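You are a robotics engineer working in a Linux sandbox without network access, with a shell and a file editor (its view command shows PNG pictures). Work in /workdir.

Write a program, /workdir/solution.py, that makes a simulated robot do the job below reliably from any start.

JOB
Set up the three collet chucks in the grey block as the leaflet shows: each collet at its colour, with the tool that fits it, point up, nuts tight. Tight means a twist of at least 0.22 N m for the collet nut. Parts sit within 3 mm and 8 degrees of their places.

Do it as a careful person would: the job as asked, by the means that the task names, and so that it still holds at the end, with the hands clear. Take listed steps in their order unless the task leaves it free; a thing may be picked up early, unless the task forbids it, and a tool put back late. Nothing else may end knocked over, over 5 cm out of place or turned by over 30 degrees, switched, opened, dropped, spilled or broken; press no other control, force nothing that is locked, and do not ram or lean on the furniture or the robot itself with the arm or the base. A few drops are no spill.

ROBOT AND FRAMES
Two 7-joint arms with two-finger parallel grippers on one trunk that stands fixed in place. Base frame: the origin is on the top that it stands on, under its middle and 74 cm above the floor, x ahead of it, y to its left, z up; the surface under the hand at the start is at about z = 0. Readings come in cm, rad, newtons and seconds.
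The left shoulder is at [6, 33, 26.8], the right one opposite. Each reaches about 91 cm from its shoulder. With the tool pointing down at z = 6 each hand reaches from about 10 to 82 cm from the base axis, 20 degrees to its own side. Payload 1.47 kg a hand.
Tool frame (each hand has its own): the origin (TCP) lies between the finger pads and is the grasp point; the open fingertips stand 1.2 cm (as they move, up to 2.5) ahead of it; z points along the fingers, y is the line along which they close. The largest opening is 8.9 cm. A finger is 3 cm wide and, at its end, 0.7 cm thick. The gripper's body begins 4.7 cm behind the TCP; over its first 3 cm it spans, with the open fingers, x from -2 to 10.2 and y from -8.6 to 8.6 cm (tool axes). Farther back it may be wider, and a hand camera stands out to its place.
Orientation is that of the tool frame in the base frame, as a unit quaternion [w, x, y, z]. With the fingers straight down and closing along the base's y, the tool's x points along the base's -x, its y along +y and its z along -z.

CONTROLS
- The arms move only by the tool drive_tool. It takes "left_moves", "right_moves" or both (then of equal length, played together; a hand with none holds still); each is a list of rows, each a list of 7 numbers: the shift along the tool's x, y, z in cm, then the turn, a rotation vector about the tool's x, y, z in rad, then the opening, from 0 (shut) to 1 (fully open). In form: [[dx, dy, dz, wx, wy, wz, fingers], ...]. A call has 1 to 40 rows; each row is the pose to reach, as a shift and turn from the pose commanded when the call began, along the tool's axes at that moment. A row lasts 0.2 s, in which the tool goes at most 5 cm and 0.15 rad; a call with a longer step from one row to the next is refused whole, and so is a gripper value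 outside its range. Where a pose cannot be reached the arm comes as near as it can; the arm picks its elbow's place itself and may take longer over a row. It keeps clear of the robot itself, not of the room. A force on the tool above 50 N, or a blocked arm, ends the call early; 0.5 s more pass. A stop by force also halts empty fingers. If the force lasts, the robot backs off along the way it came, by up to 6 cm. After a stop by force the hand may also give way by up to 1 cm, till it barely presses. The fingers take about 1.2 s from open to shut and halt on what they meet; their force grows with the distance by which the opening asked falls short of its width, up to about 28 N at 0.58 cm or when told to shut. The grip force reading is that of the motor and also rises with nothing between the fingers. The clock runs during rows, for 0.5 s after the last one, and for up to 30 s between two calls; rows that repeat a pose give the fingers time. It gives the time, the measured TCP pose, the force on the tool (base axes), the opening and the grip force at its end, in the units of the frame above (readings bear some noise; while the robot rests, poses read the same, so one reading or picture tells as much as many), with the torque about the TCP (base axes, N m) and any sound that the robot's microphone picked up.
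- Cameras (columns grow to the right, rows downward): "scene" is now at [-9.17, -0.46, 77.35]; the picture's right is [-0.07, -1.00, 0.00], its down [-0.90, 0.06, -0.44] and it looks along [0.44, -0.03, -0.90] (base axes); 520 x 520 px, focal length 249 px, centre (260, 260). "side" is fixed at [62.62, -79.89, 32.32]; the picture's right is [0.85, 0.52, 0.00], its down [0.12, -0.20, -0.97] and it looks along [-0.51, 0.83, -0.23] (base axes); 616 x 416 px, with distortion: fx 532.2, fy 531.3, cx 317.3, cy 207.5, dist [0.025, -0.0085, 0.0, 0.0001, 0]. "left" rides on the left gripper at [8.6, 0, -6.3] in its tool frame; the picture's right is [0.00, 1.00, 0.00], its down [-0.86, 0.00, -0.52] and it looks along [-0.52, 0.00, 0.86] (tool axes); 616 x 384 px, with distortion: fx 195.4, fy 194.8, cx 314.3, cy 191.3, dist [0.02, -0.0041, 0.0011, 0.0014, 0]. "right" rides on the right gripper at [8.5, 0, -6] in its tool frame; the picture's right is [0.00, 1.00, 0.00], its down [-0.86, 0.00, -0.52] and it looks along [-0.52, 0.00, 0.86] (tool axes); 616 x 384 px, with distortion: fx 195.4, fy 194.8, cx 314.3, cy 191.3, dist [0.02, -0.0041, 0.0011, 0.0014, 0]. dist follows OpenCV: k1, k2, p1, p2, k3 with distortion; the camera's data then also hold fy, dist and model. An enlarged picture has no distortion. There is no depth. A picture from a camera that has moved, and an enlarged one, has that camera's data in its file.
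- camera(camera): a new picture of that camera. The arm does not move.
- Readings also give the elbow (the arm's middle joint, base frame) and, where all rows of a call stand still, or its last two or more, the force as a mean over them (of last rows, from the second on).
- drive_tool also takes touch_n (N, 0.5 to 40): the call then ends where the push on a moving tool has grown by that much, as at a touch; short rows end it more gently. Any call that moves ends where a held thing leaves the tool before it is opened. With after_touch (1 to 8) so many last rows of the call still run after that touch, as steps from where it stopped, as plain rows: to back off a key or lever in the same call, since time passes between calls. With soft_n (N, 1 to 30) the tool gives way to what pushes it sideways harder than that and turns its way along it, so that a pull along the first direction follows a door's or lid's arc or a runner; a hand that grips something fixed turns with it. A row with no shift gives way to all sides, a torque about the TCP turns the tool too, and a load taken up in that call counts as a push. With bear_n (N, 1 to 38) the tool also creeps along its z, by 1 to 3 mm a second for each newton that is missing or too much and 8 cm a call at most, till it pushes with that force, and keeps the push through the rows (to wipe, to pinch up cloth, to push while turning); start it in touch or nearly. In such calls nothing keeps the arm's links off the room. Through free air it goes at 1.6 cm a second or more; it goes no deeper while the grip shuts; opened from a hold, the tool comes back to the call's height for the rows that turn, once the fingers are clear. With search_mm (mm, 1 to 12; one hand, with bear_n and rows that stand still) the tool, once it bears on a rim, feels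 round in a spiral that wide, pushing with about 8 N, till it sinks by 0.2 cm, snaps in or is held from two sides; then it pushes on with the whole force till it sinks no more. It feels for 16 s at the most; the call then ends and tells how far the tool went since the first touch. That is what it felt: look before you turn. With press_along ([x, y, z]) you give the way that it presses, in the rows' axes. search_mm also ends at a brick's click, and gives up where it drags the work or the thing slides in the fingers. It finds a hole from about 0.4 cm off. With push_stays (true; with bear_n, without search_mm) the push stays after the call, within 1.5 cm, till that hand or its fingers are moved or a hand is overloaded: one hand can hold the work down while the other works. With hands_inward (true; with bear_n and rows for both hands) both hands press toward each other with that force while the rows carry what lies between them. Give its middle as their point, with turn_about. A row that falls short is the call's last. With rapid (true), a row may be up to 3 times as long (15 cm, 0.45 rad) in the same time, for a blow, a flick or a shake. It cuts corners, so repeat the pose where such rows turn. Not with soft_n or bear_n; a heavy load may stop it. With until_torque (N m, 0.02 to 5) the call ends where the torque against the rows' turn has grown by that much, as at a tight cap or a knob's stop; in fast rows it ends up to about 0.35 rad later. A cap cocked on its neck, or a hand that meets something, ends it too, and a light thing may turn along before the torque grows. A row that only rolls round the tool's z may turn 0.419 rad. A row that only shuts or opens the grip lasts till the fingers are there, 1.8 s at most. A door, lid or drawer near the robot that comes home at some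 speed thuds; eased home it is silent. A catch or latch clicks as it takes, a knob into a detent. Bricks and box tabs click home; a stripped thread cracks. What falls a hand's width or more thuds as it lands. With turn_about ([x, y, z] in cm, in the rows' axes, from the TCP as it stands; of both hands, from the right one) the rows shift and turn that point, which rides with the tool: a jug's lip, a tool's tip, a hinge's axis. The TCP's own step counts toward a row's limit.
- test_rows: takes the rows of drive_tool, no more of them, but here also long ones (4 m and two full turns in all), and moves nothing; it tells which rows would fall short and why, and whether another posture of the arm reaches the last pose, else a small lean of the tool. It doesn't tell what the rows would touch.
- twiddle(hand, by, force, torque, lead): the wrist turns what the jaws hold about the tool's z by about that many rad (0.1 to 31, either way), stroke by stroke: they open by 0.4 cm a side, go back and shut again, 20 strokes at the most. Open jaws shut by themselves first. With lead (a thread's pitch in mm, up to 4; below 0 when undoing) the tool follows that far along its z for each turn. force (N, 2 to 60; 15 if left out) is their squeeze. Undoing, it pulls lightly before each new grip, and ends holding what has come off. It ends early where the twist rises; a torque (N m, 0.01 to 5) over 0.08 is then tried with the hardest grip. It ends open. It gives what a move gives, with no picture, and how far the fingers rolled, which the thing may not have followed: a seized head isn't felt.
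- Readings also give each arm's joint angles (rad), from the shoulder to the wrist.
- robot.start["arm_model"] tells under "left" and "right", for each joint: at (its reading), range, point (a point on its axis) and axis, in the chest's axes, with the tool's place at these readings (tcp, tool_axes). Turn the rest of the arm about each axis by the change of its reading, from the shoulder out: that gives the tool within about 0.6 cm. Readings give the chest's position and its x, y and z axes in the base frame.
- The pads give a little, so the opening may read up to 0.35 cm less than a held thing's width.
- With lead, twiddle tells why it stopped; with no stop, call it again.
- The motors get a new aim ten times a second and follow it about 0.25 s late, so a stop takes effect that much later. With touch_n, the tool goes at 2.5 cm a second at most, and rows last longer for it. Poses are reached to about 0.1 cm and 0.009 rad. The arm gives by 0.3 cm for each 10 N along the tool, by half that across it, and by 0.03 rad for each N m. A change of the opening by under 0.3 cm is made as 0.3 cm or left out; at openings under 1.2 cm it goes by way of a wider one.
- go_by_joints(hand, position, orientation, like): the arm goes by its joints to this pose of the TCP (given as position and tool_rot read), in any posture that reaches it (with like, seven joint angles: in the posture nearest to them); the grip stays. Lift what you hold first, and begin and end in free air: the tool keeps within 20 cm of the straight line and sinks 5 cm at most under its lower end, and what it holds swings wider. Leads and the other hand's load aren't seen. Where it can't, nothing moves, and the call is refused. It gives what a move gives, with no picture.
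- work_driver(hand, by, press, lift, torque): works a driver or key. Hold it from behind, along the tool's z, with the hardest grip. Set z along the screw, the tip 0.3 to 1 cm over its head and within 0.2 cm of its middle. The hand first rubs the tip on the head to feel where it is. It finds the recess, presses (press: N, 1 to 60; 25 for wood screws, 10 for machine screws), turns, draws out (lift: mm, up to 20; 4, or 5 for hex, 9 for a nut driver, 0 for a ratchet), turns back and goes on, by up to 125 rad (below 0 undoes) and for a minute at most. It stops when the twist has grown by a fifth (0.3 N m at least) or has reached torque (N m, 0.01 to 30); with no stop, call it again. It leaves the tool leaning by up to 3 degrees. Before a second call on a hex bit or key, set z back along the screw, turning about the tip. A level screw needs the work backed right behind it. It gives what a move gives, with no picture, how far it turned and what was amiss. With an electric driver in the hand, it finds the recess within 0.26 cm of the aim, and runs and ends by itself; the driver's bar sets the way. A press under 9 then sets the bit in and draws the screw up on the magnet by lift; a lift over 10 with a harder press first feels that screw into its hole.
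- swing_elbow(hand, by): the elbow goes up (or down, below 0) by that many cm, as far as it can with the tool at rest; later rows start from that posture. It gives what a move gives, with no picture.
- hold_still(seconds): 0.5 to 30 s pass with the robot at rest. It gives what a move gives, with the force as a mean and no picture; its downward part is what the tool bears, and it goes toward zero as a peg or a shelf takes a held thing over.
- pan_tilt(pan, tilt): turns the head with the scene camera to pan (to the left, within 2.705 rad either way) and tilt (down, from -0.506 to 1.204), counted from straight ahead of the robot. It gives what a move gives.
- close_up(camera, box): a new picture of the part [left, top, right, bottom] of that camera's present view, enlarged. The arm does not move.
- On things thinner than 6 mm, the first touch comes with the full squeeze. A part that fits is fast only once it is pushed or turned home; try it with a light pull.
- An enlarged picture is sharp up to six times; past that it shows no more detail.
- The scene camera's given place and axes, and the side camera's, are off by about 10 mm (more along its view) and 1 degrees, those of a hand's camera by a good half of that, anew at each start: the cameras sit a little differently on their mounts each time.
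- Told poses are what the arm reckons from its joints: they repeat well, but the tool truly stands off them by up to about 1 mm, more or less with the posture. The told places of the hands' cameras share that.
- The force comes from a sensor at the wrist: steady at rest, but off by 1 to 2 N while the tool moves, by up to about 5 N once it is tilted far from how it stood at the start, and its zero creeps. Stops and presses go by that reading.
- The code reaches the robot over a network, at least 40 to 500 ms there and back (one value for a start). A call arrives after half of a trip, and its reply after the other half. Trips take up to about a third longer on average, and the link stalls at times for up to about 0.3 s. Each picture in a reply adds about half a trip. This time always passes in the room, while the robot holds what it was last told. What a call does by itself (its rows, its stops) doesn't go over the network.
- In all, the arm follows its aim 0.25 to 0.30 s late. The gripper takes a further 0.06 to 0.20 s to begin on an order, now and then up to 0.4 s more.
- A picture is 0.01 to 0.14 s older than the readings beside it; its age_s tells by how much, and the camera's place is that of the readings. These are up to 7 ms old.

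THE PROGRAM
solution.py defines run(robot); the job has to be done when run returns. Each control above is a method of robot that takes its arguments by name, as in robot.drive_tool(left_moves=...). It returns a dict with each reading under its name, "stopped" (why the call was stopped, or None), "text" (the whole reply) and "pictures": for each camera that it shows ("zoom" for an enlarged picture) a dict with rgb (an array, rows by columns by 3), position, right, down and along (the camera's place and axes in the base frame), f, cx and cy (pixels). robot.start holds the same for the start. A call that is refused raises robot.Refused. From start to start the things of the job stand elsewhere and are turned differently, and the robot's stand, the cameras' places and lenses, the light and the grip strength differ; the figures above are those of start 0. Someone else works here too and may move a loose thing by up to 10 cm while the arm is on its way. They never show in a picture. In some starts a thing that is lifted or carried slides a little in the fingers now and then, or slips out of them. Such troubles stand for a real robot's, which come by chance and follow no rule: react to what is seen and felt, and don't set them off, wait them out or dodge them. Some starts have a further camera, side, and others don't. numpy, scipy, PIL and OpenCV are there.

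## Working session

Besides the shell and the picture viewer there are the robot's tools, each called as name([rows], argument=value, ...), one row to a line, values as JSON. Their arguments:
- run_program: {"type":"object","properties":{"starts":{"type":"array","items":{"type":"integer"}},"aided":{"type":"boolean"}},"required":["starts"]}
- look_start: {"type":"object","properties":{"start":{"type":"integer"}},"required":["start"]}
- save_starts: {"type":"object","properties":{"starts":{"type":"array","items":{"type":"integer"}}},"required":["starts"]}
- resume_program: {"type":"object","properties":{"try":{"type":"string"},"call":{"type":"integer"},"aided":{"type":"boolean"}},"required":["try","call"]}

Start 0 reads:
t: 0.0
left_position: [35.87, 29.3, 33.03]
left_tool_rot: [0.001, -0.001, 1.0, 0.0]
left_ft_force: [0.0, 0.0, 0.0]
left_torque: [0.0, 0.0, 0.0]
left_width: 8.88
left_grip_force: 0.1
left_joint angles: [0.634, -0.661, -0.356, 2.283, -0.218, 1.489, -2.775]
left_elbow: [-4.32, 42.79, 52.9]
right_position: [39.04, -3.3, 33.79]
right_tool_rot: [0.0, -0.001, 1.0, 0.0]
right_ft_force: [0.0, 0.0, 0.0]
right_torque: [0.0, 0.0, 0.0]
right_width: 8.88
right_grip_force: 0.0
right_joint angles: [0.698, -0.12, 0.031, 1.857, 0.003, 1.403, -2.414]
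right_elbow: [7.19, -31.81, 56.5]
chest position: [-0.02, -0.0, 26.8]
chest axes: [[1.0, 0.0004, 0.0], [-0.0004, 1.0, 0.0], [0.0, 0.0, 1.0]]
head pan, tilt: [-0.066, 1.117]
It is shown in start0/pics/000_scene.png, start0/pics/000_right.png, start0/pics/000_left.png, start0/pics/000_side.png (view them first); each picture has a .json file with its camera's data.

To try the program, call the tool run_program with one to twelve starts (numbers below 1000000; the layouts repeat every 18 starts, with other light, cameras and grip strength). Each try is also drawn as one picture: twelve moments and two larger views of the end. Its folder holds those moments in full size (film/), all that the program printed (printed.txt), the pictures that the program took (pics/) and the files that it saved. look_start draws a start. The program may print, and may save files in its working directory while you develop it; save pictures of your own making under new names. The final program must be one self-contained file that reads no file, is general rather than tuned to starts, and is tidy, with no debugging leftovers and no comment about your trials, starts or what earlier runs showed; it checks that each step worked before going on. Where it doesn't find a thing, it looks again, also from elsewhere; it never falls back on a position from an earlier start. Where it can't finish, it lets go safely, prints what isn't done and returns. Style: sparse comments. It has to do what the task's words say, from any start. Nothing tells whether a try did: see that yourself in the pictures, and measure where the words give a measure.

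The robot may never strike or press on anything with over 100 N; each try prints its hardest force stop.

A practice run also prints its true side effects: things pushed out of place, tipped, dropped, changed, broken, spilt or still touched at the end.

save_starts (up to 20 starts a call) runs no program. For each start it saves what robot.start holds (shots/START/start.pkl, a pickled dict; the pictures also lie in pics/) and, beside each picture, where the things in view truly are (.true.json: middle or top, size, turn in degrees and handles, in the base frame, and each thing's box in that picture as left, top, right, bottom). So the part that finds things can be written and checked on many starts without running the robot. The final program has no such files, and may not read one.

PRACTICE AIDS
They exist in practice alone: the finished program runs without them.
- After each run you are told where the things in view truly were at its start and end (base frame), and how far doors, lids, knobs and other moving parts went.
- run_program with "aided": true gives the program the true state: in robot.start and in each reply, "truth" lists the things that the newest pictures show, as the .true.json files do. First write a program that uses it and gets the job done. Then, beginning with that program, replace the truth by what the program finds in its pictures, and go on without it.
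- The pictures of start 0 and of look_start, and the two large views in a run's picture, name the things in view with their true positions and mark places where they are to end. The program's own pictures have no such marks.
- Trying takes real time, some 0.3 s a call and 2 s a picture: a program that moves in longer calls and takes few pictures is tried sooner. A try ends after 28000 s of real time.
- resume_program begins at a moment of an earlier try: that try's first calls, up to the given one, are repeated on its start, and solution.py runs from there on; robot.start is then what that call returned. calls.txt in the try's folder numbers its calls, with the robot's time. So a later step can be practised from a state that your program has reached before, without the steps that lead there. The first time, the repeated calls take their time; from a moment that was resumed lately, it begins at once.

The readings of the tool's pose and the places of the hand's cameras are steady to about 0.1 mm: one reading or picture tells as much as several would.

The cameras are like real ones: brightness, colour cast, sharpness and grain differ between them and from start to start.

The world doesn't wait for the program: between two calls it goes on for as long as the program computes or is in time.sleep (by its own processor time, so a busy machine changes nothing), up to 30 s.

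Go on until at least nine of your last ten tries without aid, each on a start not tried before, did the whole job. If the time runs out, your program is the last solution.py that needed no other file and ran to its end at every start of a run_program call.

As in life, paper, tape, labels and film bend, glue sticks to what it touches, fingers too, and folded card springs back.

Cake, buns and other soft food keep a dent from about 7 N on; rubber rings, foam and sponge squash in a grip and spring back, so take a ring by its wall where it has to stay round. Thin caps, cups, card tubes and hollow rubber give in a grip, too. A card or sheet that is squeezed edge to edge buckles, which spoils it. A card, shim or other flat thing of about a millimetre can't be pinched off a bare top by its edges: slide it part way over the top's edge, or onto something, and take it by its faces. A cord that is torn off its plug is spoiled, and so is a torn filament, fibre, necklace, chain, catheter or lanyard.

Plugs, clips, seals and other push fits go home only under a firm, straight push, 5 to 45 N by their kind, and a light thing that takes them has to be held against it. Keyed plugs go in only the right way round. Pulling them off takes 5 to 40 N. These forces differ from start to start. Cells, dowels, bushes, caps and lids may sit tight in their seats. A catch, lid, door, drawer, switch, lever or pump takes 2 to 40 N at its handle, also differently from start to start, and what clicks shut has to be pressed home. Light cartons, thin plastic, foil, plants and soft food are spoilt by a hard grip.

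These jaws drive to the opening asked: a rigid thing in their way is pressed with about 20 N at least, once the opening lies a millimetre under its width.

```bash
cd /workdir; ls -laR . | head -60; cat start0/pics/*.json; nproc; free -g; python3 -c "import cv2, numpy, scipy; print(cv2.__version__, numpy.__version__, scipy.__version__)"
```

```text
.:
total 16
drwxr-xr-x  4 agent agent 4096 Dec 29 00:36 .
drwxr-xr-x 22 root  root  4096 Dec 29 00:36 ..
drwxr-xr-x  2 agent agent 4096 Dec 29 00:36 pics
drwxr-xr-x  3 agent agent 4096 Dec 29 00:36 start0

./pics:
total 8
drwxr-xr-x 2 agent agent 4096 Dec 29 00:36 .
drwxr-xr-x 4 agent agent 4096 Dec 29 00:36 ..

./start0:
total 12
drwxr-xr-x 3 agent agent 4096 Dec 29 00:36 .
drwxr-xr-x 4 agent agent 4096 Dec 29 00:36 ..
drwxr-xr-x 2 agent agent 4096 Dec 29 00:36 pics

./start0/pics:
total 1432
drwxr-xr-x 2 agent agent   4096 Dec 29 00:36 .
drwxr-xr-x 3 agent agent   4096 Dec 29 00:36 ..
-rw-r--r-- 1 agent agent    265 Jan  1  1970 000_left.json
-rw-r--r-- 1 agent agent 314144 Jan  1  1970 000_left.png
-rw-r--r-- 1 agent agent    268 Jan  1  1970 000_right.json
-rw-r--r-- 1 agent agent 383206 Jan  1  1970 000_right.png
-rw-r--r-- 1 agent agent    196 Jan  1  1970 000_scene.json
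-rw-r--r-- 1 agent agent 385076 Jan  1  1970 000_scene.png
-rw-r--r-- 1 agent agent    268 Jan  1  1970 000_side.json
-rw-r--r-- 1 agent agent 350699 Jan  1  1970 000_side.png
{"position": [27.22, 29.21, 39.43], "right": [-0.0037, 1.0, 0.0006], "down": [0.8548, 0.003, 0.519], "along": [0.519, 0.0024, -0.8548], "f": 195.4, "cx": 314.3, "cy": 191.3, "fy": 194.8, "dist": [0.02, -0.0041, 0.0011, 0.0014, 0], "model": "radial", "age_s": 0.036}{"position": [30.54, -3.42, 39.79], "right": [-0.0027, 1.0, 0.0001], "down": [0.8551, 0.0022, 0.5184], "along": [0.5184, 0.0014, -0.8551], "f": 195.4, "cx": 314.3, "cy": 191.3, "fy": 194.8, "dist": [0.02, -0.0041, 0.0011, 0.0014, 0], "model": "radial", "age_s": 0.028}{"position": [-9.17, -0.46, 77.35], "right": [-0.0666, -0.9978, 0.0], "down": [-0.8971, 0.0599, -0.4377], "along": [0.4367, -0.0291, -0.8991], "f": 248.7, "cx": 260.0, "cy": 260.0, "age_s": 0.038}{"position": [62.62, -79.89, 32.32], "right": [0.854, 0.5203, 0.0], "down": [0.1204, -0.1976, -0.9729], "along": [-0.5062, 0.8308, -0.2314], "f": 532.2, "cx": 317.3, "cy": 207.5, "fy": 531.3, "dist": [0.025, -0.0085, 0.0, 0.0001, 0], "model": "radial", "age_s": 0.098}2
               total        used        free      shared  buff/cache   available
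Mem:               3           0           3           0           0           3
Swap:              0           0           0
4.12.0 2.3.5 1.16.1
```

View /workdir/start0/pics/000_scene.png

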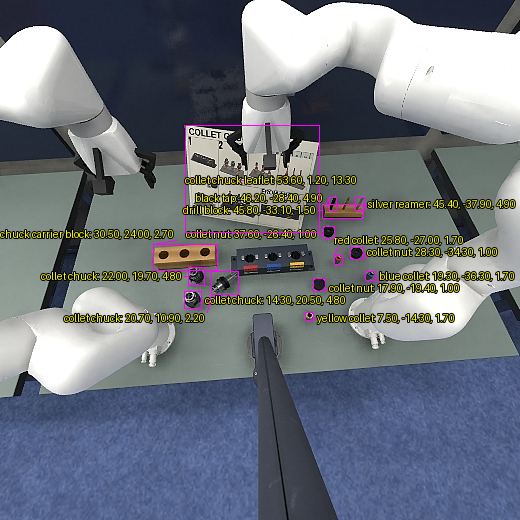

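View /workdir/start0/pics/000_right.png

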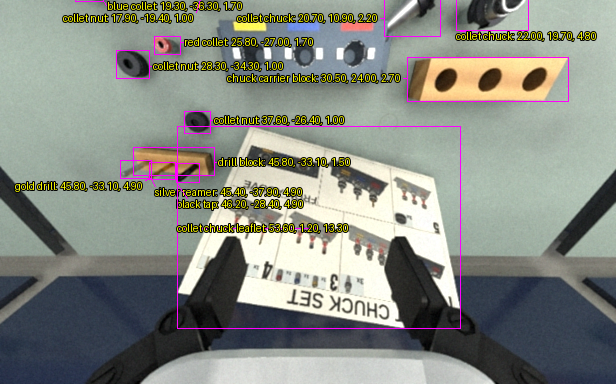

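View /workdir/start0/pics/000_left.png

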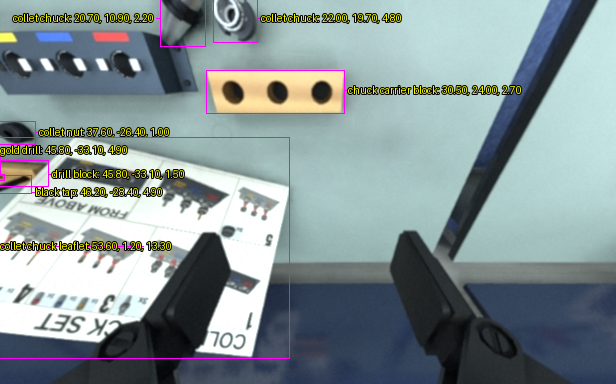

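View /workdir/start0/pics/000_side.png

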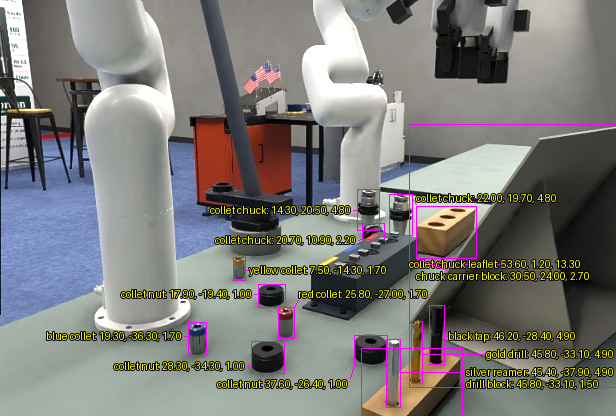

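save_starts(starts=[0,1,2,3,4,5,6,7,8,9,10,11,12,13,14,15,16,17])

```text
shots/0: start.pkl, pics/000_scene.true.json, pics/000_right.true.json, pics/000_left.true.json, pics/000_side.true.json
shots/1: start.pkl, pics/000_scene.true.json, pics/000_right.true.json, pics/000_left.true.json, pics/000_side.true.json
shots/2: start.pkl, pics/000_scene.true.json, pics/000_right.true.json, pics/000_left.true.json, pics/000_side.true.json
shots/3: start.pkl, pics/000_scene.true.json, pics/000_right.true.json, pics/000_left.true.json, pics/000_side.true.json
shots/4: start.pkl, pics/000_scene.true.json, pics/000_right.true.json, pics/000_left.true.json, pics/000_side.true.json
shots/5: start.pkl, pics/000_scene.true.json, pics/000_right.true.json, pics/000_left.true.json, pics/000_side.true.json
shots/6: start.pkl, pics/000_scene.true.json, pics/000_right.true.json, pics/000_left.true.json, pics/000_side.true.json
shots/7: start.pkl, pics/000_scene.true.json, pics/000_right.true.json, pics/000_left.true.json, pics/000_side.true.json
shots/8: start.pkl, pics/000_scene.true.json, pics/000_right.true.json, pics/000_left.true.json, pics/000_side.true.json
shots/9: start.pkl, pics/000_scene.true.json, pics/000_right.true.json, pics/000_left.true.json, pics/000_side.true.json
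shots/10: start.pkl, pics/000_scene.true.json, pics/000_right.true.json, pics/000_left.true.json, pics/000_side.true.json
shots/11: start.pkl, pics/000_scene.true.json, pics/000_right.true.json, pics/000_left.true.json, pics/000_side.true.json
shots/12: start.pkl, pics/000_scene.true.json, pics/000_right.true.json, pics/000_left.true.json, pics/000_side.true.json
shots/13: start.pkl, pics/000_scene.true.json, pics/000_right.true.json, pics/000_left.true.json, pics/000_side.true.json
shots/14: start.pkl, pics/000_scene.true.json, pics/000_right.true.json, pics/000_left.true.json, pics/000_side.true.json
shots/15: start.pkl, pics/000_scene.true.json, pics/000_right.true.json, pics/000_left.true.json, pics/000_side.true.json
shots/16: start.pkl, pics/000_scene.true.json, pics/000_right.true.json, pics/000_left.true.json, pics/000_side.true.json
shots/17: start.pkl, pics/000_scene.true.json, pics/000_right.true.json, pics/000_left.true.json, pics/000_side.true.json
```

```bash
cd /workdir; ls shots/0 shots/0/pics; cat shots/0/pics/000_scene.true.json; python3 -c "
import pickle
d=pickle.load(open('shots/0/start.pkl','rb'))
for k,v in d.items():
    if k=='pictures':
        for c,p in v.items(): print(c,{a:(b if a!='rgb' else b.shape) for a,b in p.items()})
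    else: print(k,repr(v))
"
```

```text
shots/0:
pics
start.pkl

shots/0/pics:
000_left.json
000_left.png
000_left.true.json
000_right.json
000_right.png
000_right.true.json
000_scene.json
000_scene.png
000_scene.true.json
000_side.json
000_side.png
000_side.true.json
{"time_s": 0.0, "things": [{"name": "collet chuck", "centre": [14.3, 20.5, 4.8], "size": [4.3, 4.6, 9.6], "yaw": -136.0, "tilt": 0, "foot_top_z": [0.0, 9.6], "box": [184, 291, 201, 308]}, {"name": "red collet", "centre": [25.8, -27.0, 1.7], "size": [2.0, 2.0, 3.4], "yaw": 135.0, "tilt": 0, "foot_top_z": [0.0, 3.4], "box": [334, 255, 342, 264]}, {"name": "gold drill", "centre": [45.8, -33.1, 4.9], "size": [0.8, 0.8, 8.8], "yaw": -95.0, "tilt": 0, "foot_top_z": [0.5, 9.3]}, {"name": "collet chuck", "centre": [22.0, 19.7, 4.8], "size": [4.3, 4.6, 9.6], "yaw": 158.0, "tilt": 0, "foot_top_z": [0.0, 9.6], "box": [188, 267, 204, 285]}, {"name": "blue collet", "centre": [19.3, -36.3, 1.7], "size": [2.0, 2.0, 3.4], "yaw": 56.0, "tilt": 0, "foot_top_z": [0.0, 3.4], "box": [365, 271, 375, 280]}, {"name": "silver reamer", "centre": [45.4, -37.9, 4.9], "size": [1.0, 1.0, 8.8], "yaw": -95.0, "tilt": 0, "foot_top_z": [0.5, 9.3], "box": [355, 197, 364, 210]}, {"name": "collet chuck", "centre": [20.7, 10.9, 2.2], "size": [4.3, 4.6, 9.6], "yaw": 33.0, "tilt": 79, "foot_top_z": [-1.7, 6.1], "box": [211, 271, 238, 294]}, {"name": "yellow collet", "centre": [7.5, -14.3, 1.7], "size": [2.0, 2.0, 3.4], "yaw": 96.0, "tilt": 0, "foot_top_z": [0.0, 3.4], "box": [305, 312, 313, 320]}, {"name": "black tap", "centre": [46.2, -28.4, 4.9], "size": [1.2, 1.2, 8.8], "yaw": -95.0, "tilt": 0, "foot_top_z": [0.5, 9.3], "box": [329, 197, 336, 210]}, {"name": "collet nut", "centre": [17.9, -19.4, 1.0], "size": [3.8, 3.8, 2.0], "yaw": 176.0, "tilt":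 0, "foot_top_z": [0.0, 2.1], "box": [313, 278, 325, 291]}, {"name": "collet nut", "centre": [37.6, -26.4, 1.0], "size": [3.8, 3.8, 2.0], "yaw": 49.0, "tilt": 0, "foot_top_z": [0.0, 2.1], "box": [323, 226, 334, 238]}, {"name": "collet nut", "centre": [28.3, -34.3, 1.0], "size": [3.8, 3.8, 2.0], "yaw": -47.0, "tilt": 0, "foot_top_z": [0.0, 2.1], "box": [350, 247, 363, 259]}, {"name": "collet chuck leaflet", "centre": [53.6, 1.2, 13.3], "size": [42.0, 19.3, 26.5], "yaw": -106.0, "tilt": 0, "foot_top_z": [0.0, 26.5], "box": [185, 125, 319, 232]}, {"name": "chuck carrier block", "centre": [30.5, 24.0, 2.7], "size": [20.0, 5.8, 5.4], "yaw": -90.0, "tilt": 0, "foot_top_z": [0.0, 5.4], "box": [153, 244, 217, 270]}, {"name": "drill block", "centre": [45.8, -33.1, 1.5], "size": [14.0, 4.0, 3.0], "yaw": -95.0, "tilt": 0, "foot_top_z": [0.0, 3.0], "box": [322, 204, 363, 218]}]}stopped None
text 't: 0.0\nleft_position: [35.87, 29.3, 33.03]\nleft_tool_rot: [0.001, -0.001, 1.0, 0.0]\nleft_ft_force: [0.0, 0.0, 0.0]\nleft_torque: [0.0, 0.0, 0.0]\nleft_width: 8.88\nleft_grip_force: 0.1\nleft_joint angles: [0.634, -0.661, -0.356, 2.283, -0.218, 1.489, -2.775]\nleft_elbow: [-4.32, 42.79, 52.9]\nright_position: [39.04, -3.3, 33.79]\nright_tool_rot: [0.0, -0.001, 1.0, 0.0]\nright_ft_force: [0.0, 0.0, 0.0]\nright_torque: [0.0, 0.0, 0.0]\nright_width: 8.88\nright_grip_force: 0.0\nright_joint angles: [0.698, -0.12, 0.031, 1.857, 0.003, 1.403, -2.414]\nright_elbow: [7.19, -31.81, 56.5]\nchest position: [-0.02, -0.0, 26.8]\nchest axes: [[1.0, 0.0004, 0.0], [-0.0004, 1.0, 0.0], [0.0, 0.0, 1.0]]\nhead pan, tilt: [-0.066, 1.117]'
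t 0.0
left_position [35.87, 29.3, 33.03]
left_tool_rot [0.001, -0.001, 1.0, 0.0]
left_ft_force [0.0, 0.0, 0.0]
left_torque [0.0, 0.0, 0.0]
left_width 8.88
left_grip_force 0.1
left_joint angles [0.634, -0.661, -0.356, 2.283, -0.218, 1.489, -2.775]
left_elbow [-4.32, 42.79, 52.9]
right_position [39.04, -3.3, 33.79]
right_tool_rot [0.0, -0.001, 1.0, 0.0]
right_ft_force [0.0, 0.0, 0.0]
right_torque [0.0, 0.0, 0.0]
right_width 8.88
right_grip_force 0.0
right_joint angles [0.698, -0.12, 0.031, 1.857, 0.003, 1.403, -2.414]
right_elbow [7.19, -31.81, 56.5]
chest position [-0.02, -0.0, 26.8]
chest axes [[1.0, 0.0004, 0.0], [-0.0004, 1.0, 0.0], [0.0, 0.0, 1.0]]
head pan, tilt [-0.066, 1.117]
scene {'position': array([-9.17, -0.46, 77.35]), 'right': array([-0.0666, -0.9978,  0.    ]), 'down': array([-0.8971,  0.0599, -0.4377]), 'along': array([ 0.4367, -0.0291, -0.8991]), 'f': 248.7, 'cx': 260.0, 'cy': 260.0, 'age_s': 0.038, 'rgb': (520, 520, 3)}
right {'position': array([30.54, -3.42, 39.79]), 'right': array([-2.7e-03,  1.0e+00,  1.0e-04]), 'down': array([0.8551, 0.0022, 0.5184]), 'along': array([ 0.5184,  0.0014, -0.8551]), 'f': 195.4, 'cx': 314.3, 'cy': 191.3, 'fy': 194.8, 'dist': array([ 0.02  , -0.0041,  0.0011,  0.0014,  0.    ]), 'model': 'radial', 'age_s': 0.028, 'rgb': (384, 616, 3)}
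left {'position': array([27.22, 29.21, 39.43]), 'right': array([-3.7e-03,  1.0e+00,  6.0e-04]), 'down': array([0.8548, 0.003 , 0.519 ]), 'along': array([ 0.519 ,  0.0024, -0.8548]), 'f': 195.4, 'cx': 314.3, 'cy': 191.3, 'fy': 194.8, 'dist': array([ 0.02  , -0.0041,  0.0011,  0.0014,  0.    ]), 'model': 'radial', 'age_s': 0.036, 'rgb': (384, 616, 3)}
side {'position': array([ 62.62, -79.89,  32.32]), 'right': array([0.854 , 0.5203, 0.    ]), 'down': array([ 0.1204, -0.1976, -0.9729]), 'along': array([-0.5062,  0.8308, -0.2314]), 'f': 532.2, 'cx': 317.3, 'cy': 207.5, 'fy': 531.3, 'dist': array([ 0.025 , -0.0085,  0.    ,  0.0001,  0.    ]), 'model': 'radial', 'age_s': 0.098, 'rgb': (416, 616, 3)}
arm_model {'left': {'at': [0.63268, -0.66165, -0.3564, 2.28359, -0.21782, 1.48929, -2.77525], 'range': [[-3.05433, 3.05433], [-2.02458, 2.05949], [-3.05433, 3.05433], [-0.05236, 3.15905], [-3.05433, 3.05433], [-1.65806, 3.10669], [-3.05433, 3.05433]], 'point': [[6.0, 33.0, 0.0], [6.0, 33.0, 0.0], [-8.52, 43.65, 23.12], [-4.3, 42.83, 26.14], [28.75, 31.99, 30.93], [28.75, 31.99, 30.93], [35.87, 29.28, 21.24]], 'axis': [[0.0, 0.0, -1.0], [0.5914, 0.8064, 0.0], [0.4955, -0.3634, -0.789], [0.3323, 0.9185, -0.2144], [-0.9312, 0.3556, 0.0804], [0.3568, 0.9342, 0.001], [-0.0014, -0.0006, 1.0]], 'slides': [False, False, False, False, False, False, False], 'tcp': [35.89, 29.29, 6.26], 'tool_axes': [[-1.0, -0.0015, -0.0014], [-0.0015, 1.0, 0.0006], [0.0014, 0.0006, -1.0]]}, 'right': {'at': [0.69866, -0.11973, 0.03159, 1.8579, 0.00349, 1.40255, -2.41292], 'range': [[-3.05433, 3.05433], [-2.02458, 2.05949], [-3.05433, 3.05433], [-0.05236, 3.15905], [-3.05433, 3.05433], [-1.65806, 3.10669], [-3.05433, 3.05433]], 'point': [[6.0, -33.0, 0.0], [6.0, -33.0, 0.0], [3.32, -35.25, 29.09], [7.2, -31.77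, 29.72], [33.33, -8.39, 31.66], [33.33, -8.39, 31.66], [39.0, -3.32, 21.96]], 'axis': [[0.0, 0.0, 1.0], [-0.6432, 0.7657, 0.0], [-0.0915, -0.0768, 0.9928], [-0.6668, 0.7452, -0.0038], [0.7352, 0.657, -0.1666], [-0.6664, 0.7456, -0.0003], [0.0008, 0.0003, -1.0]], 'slides': [False, False, False, False, False, False, False], 'tcp': [39.01, -3.32, 6.98], 'tool_axes': [[-1.0, -0.0007, -0.0008], [-0.0007, 1.0, 0.0003], [0.0008, 0.0003, -1.0]]}}
```

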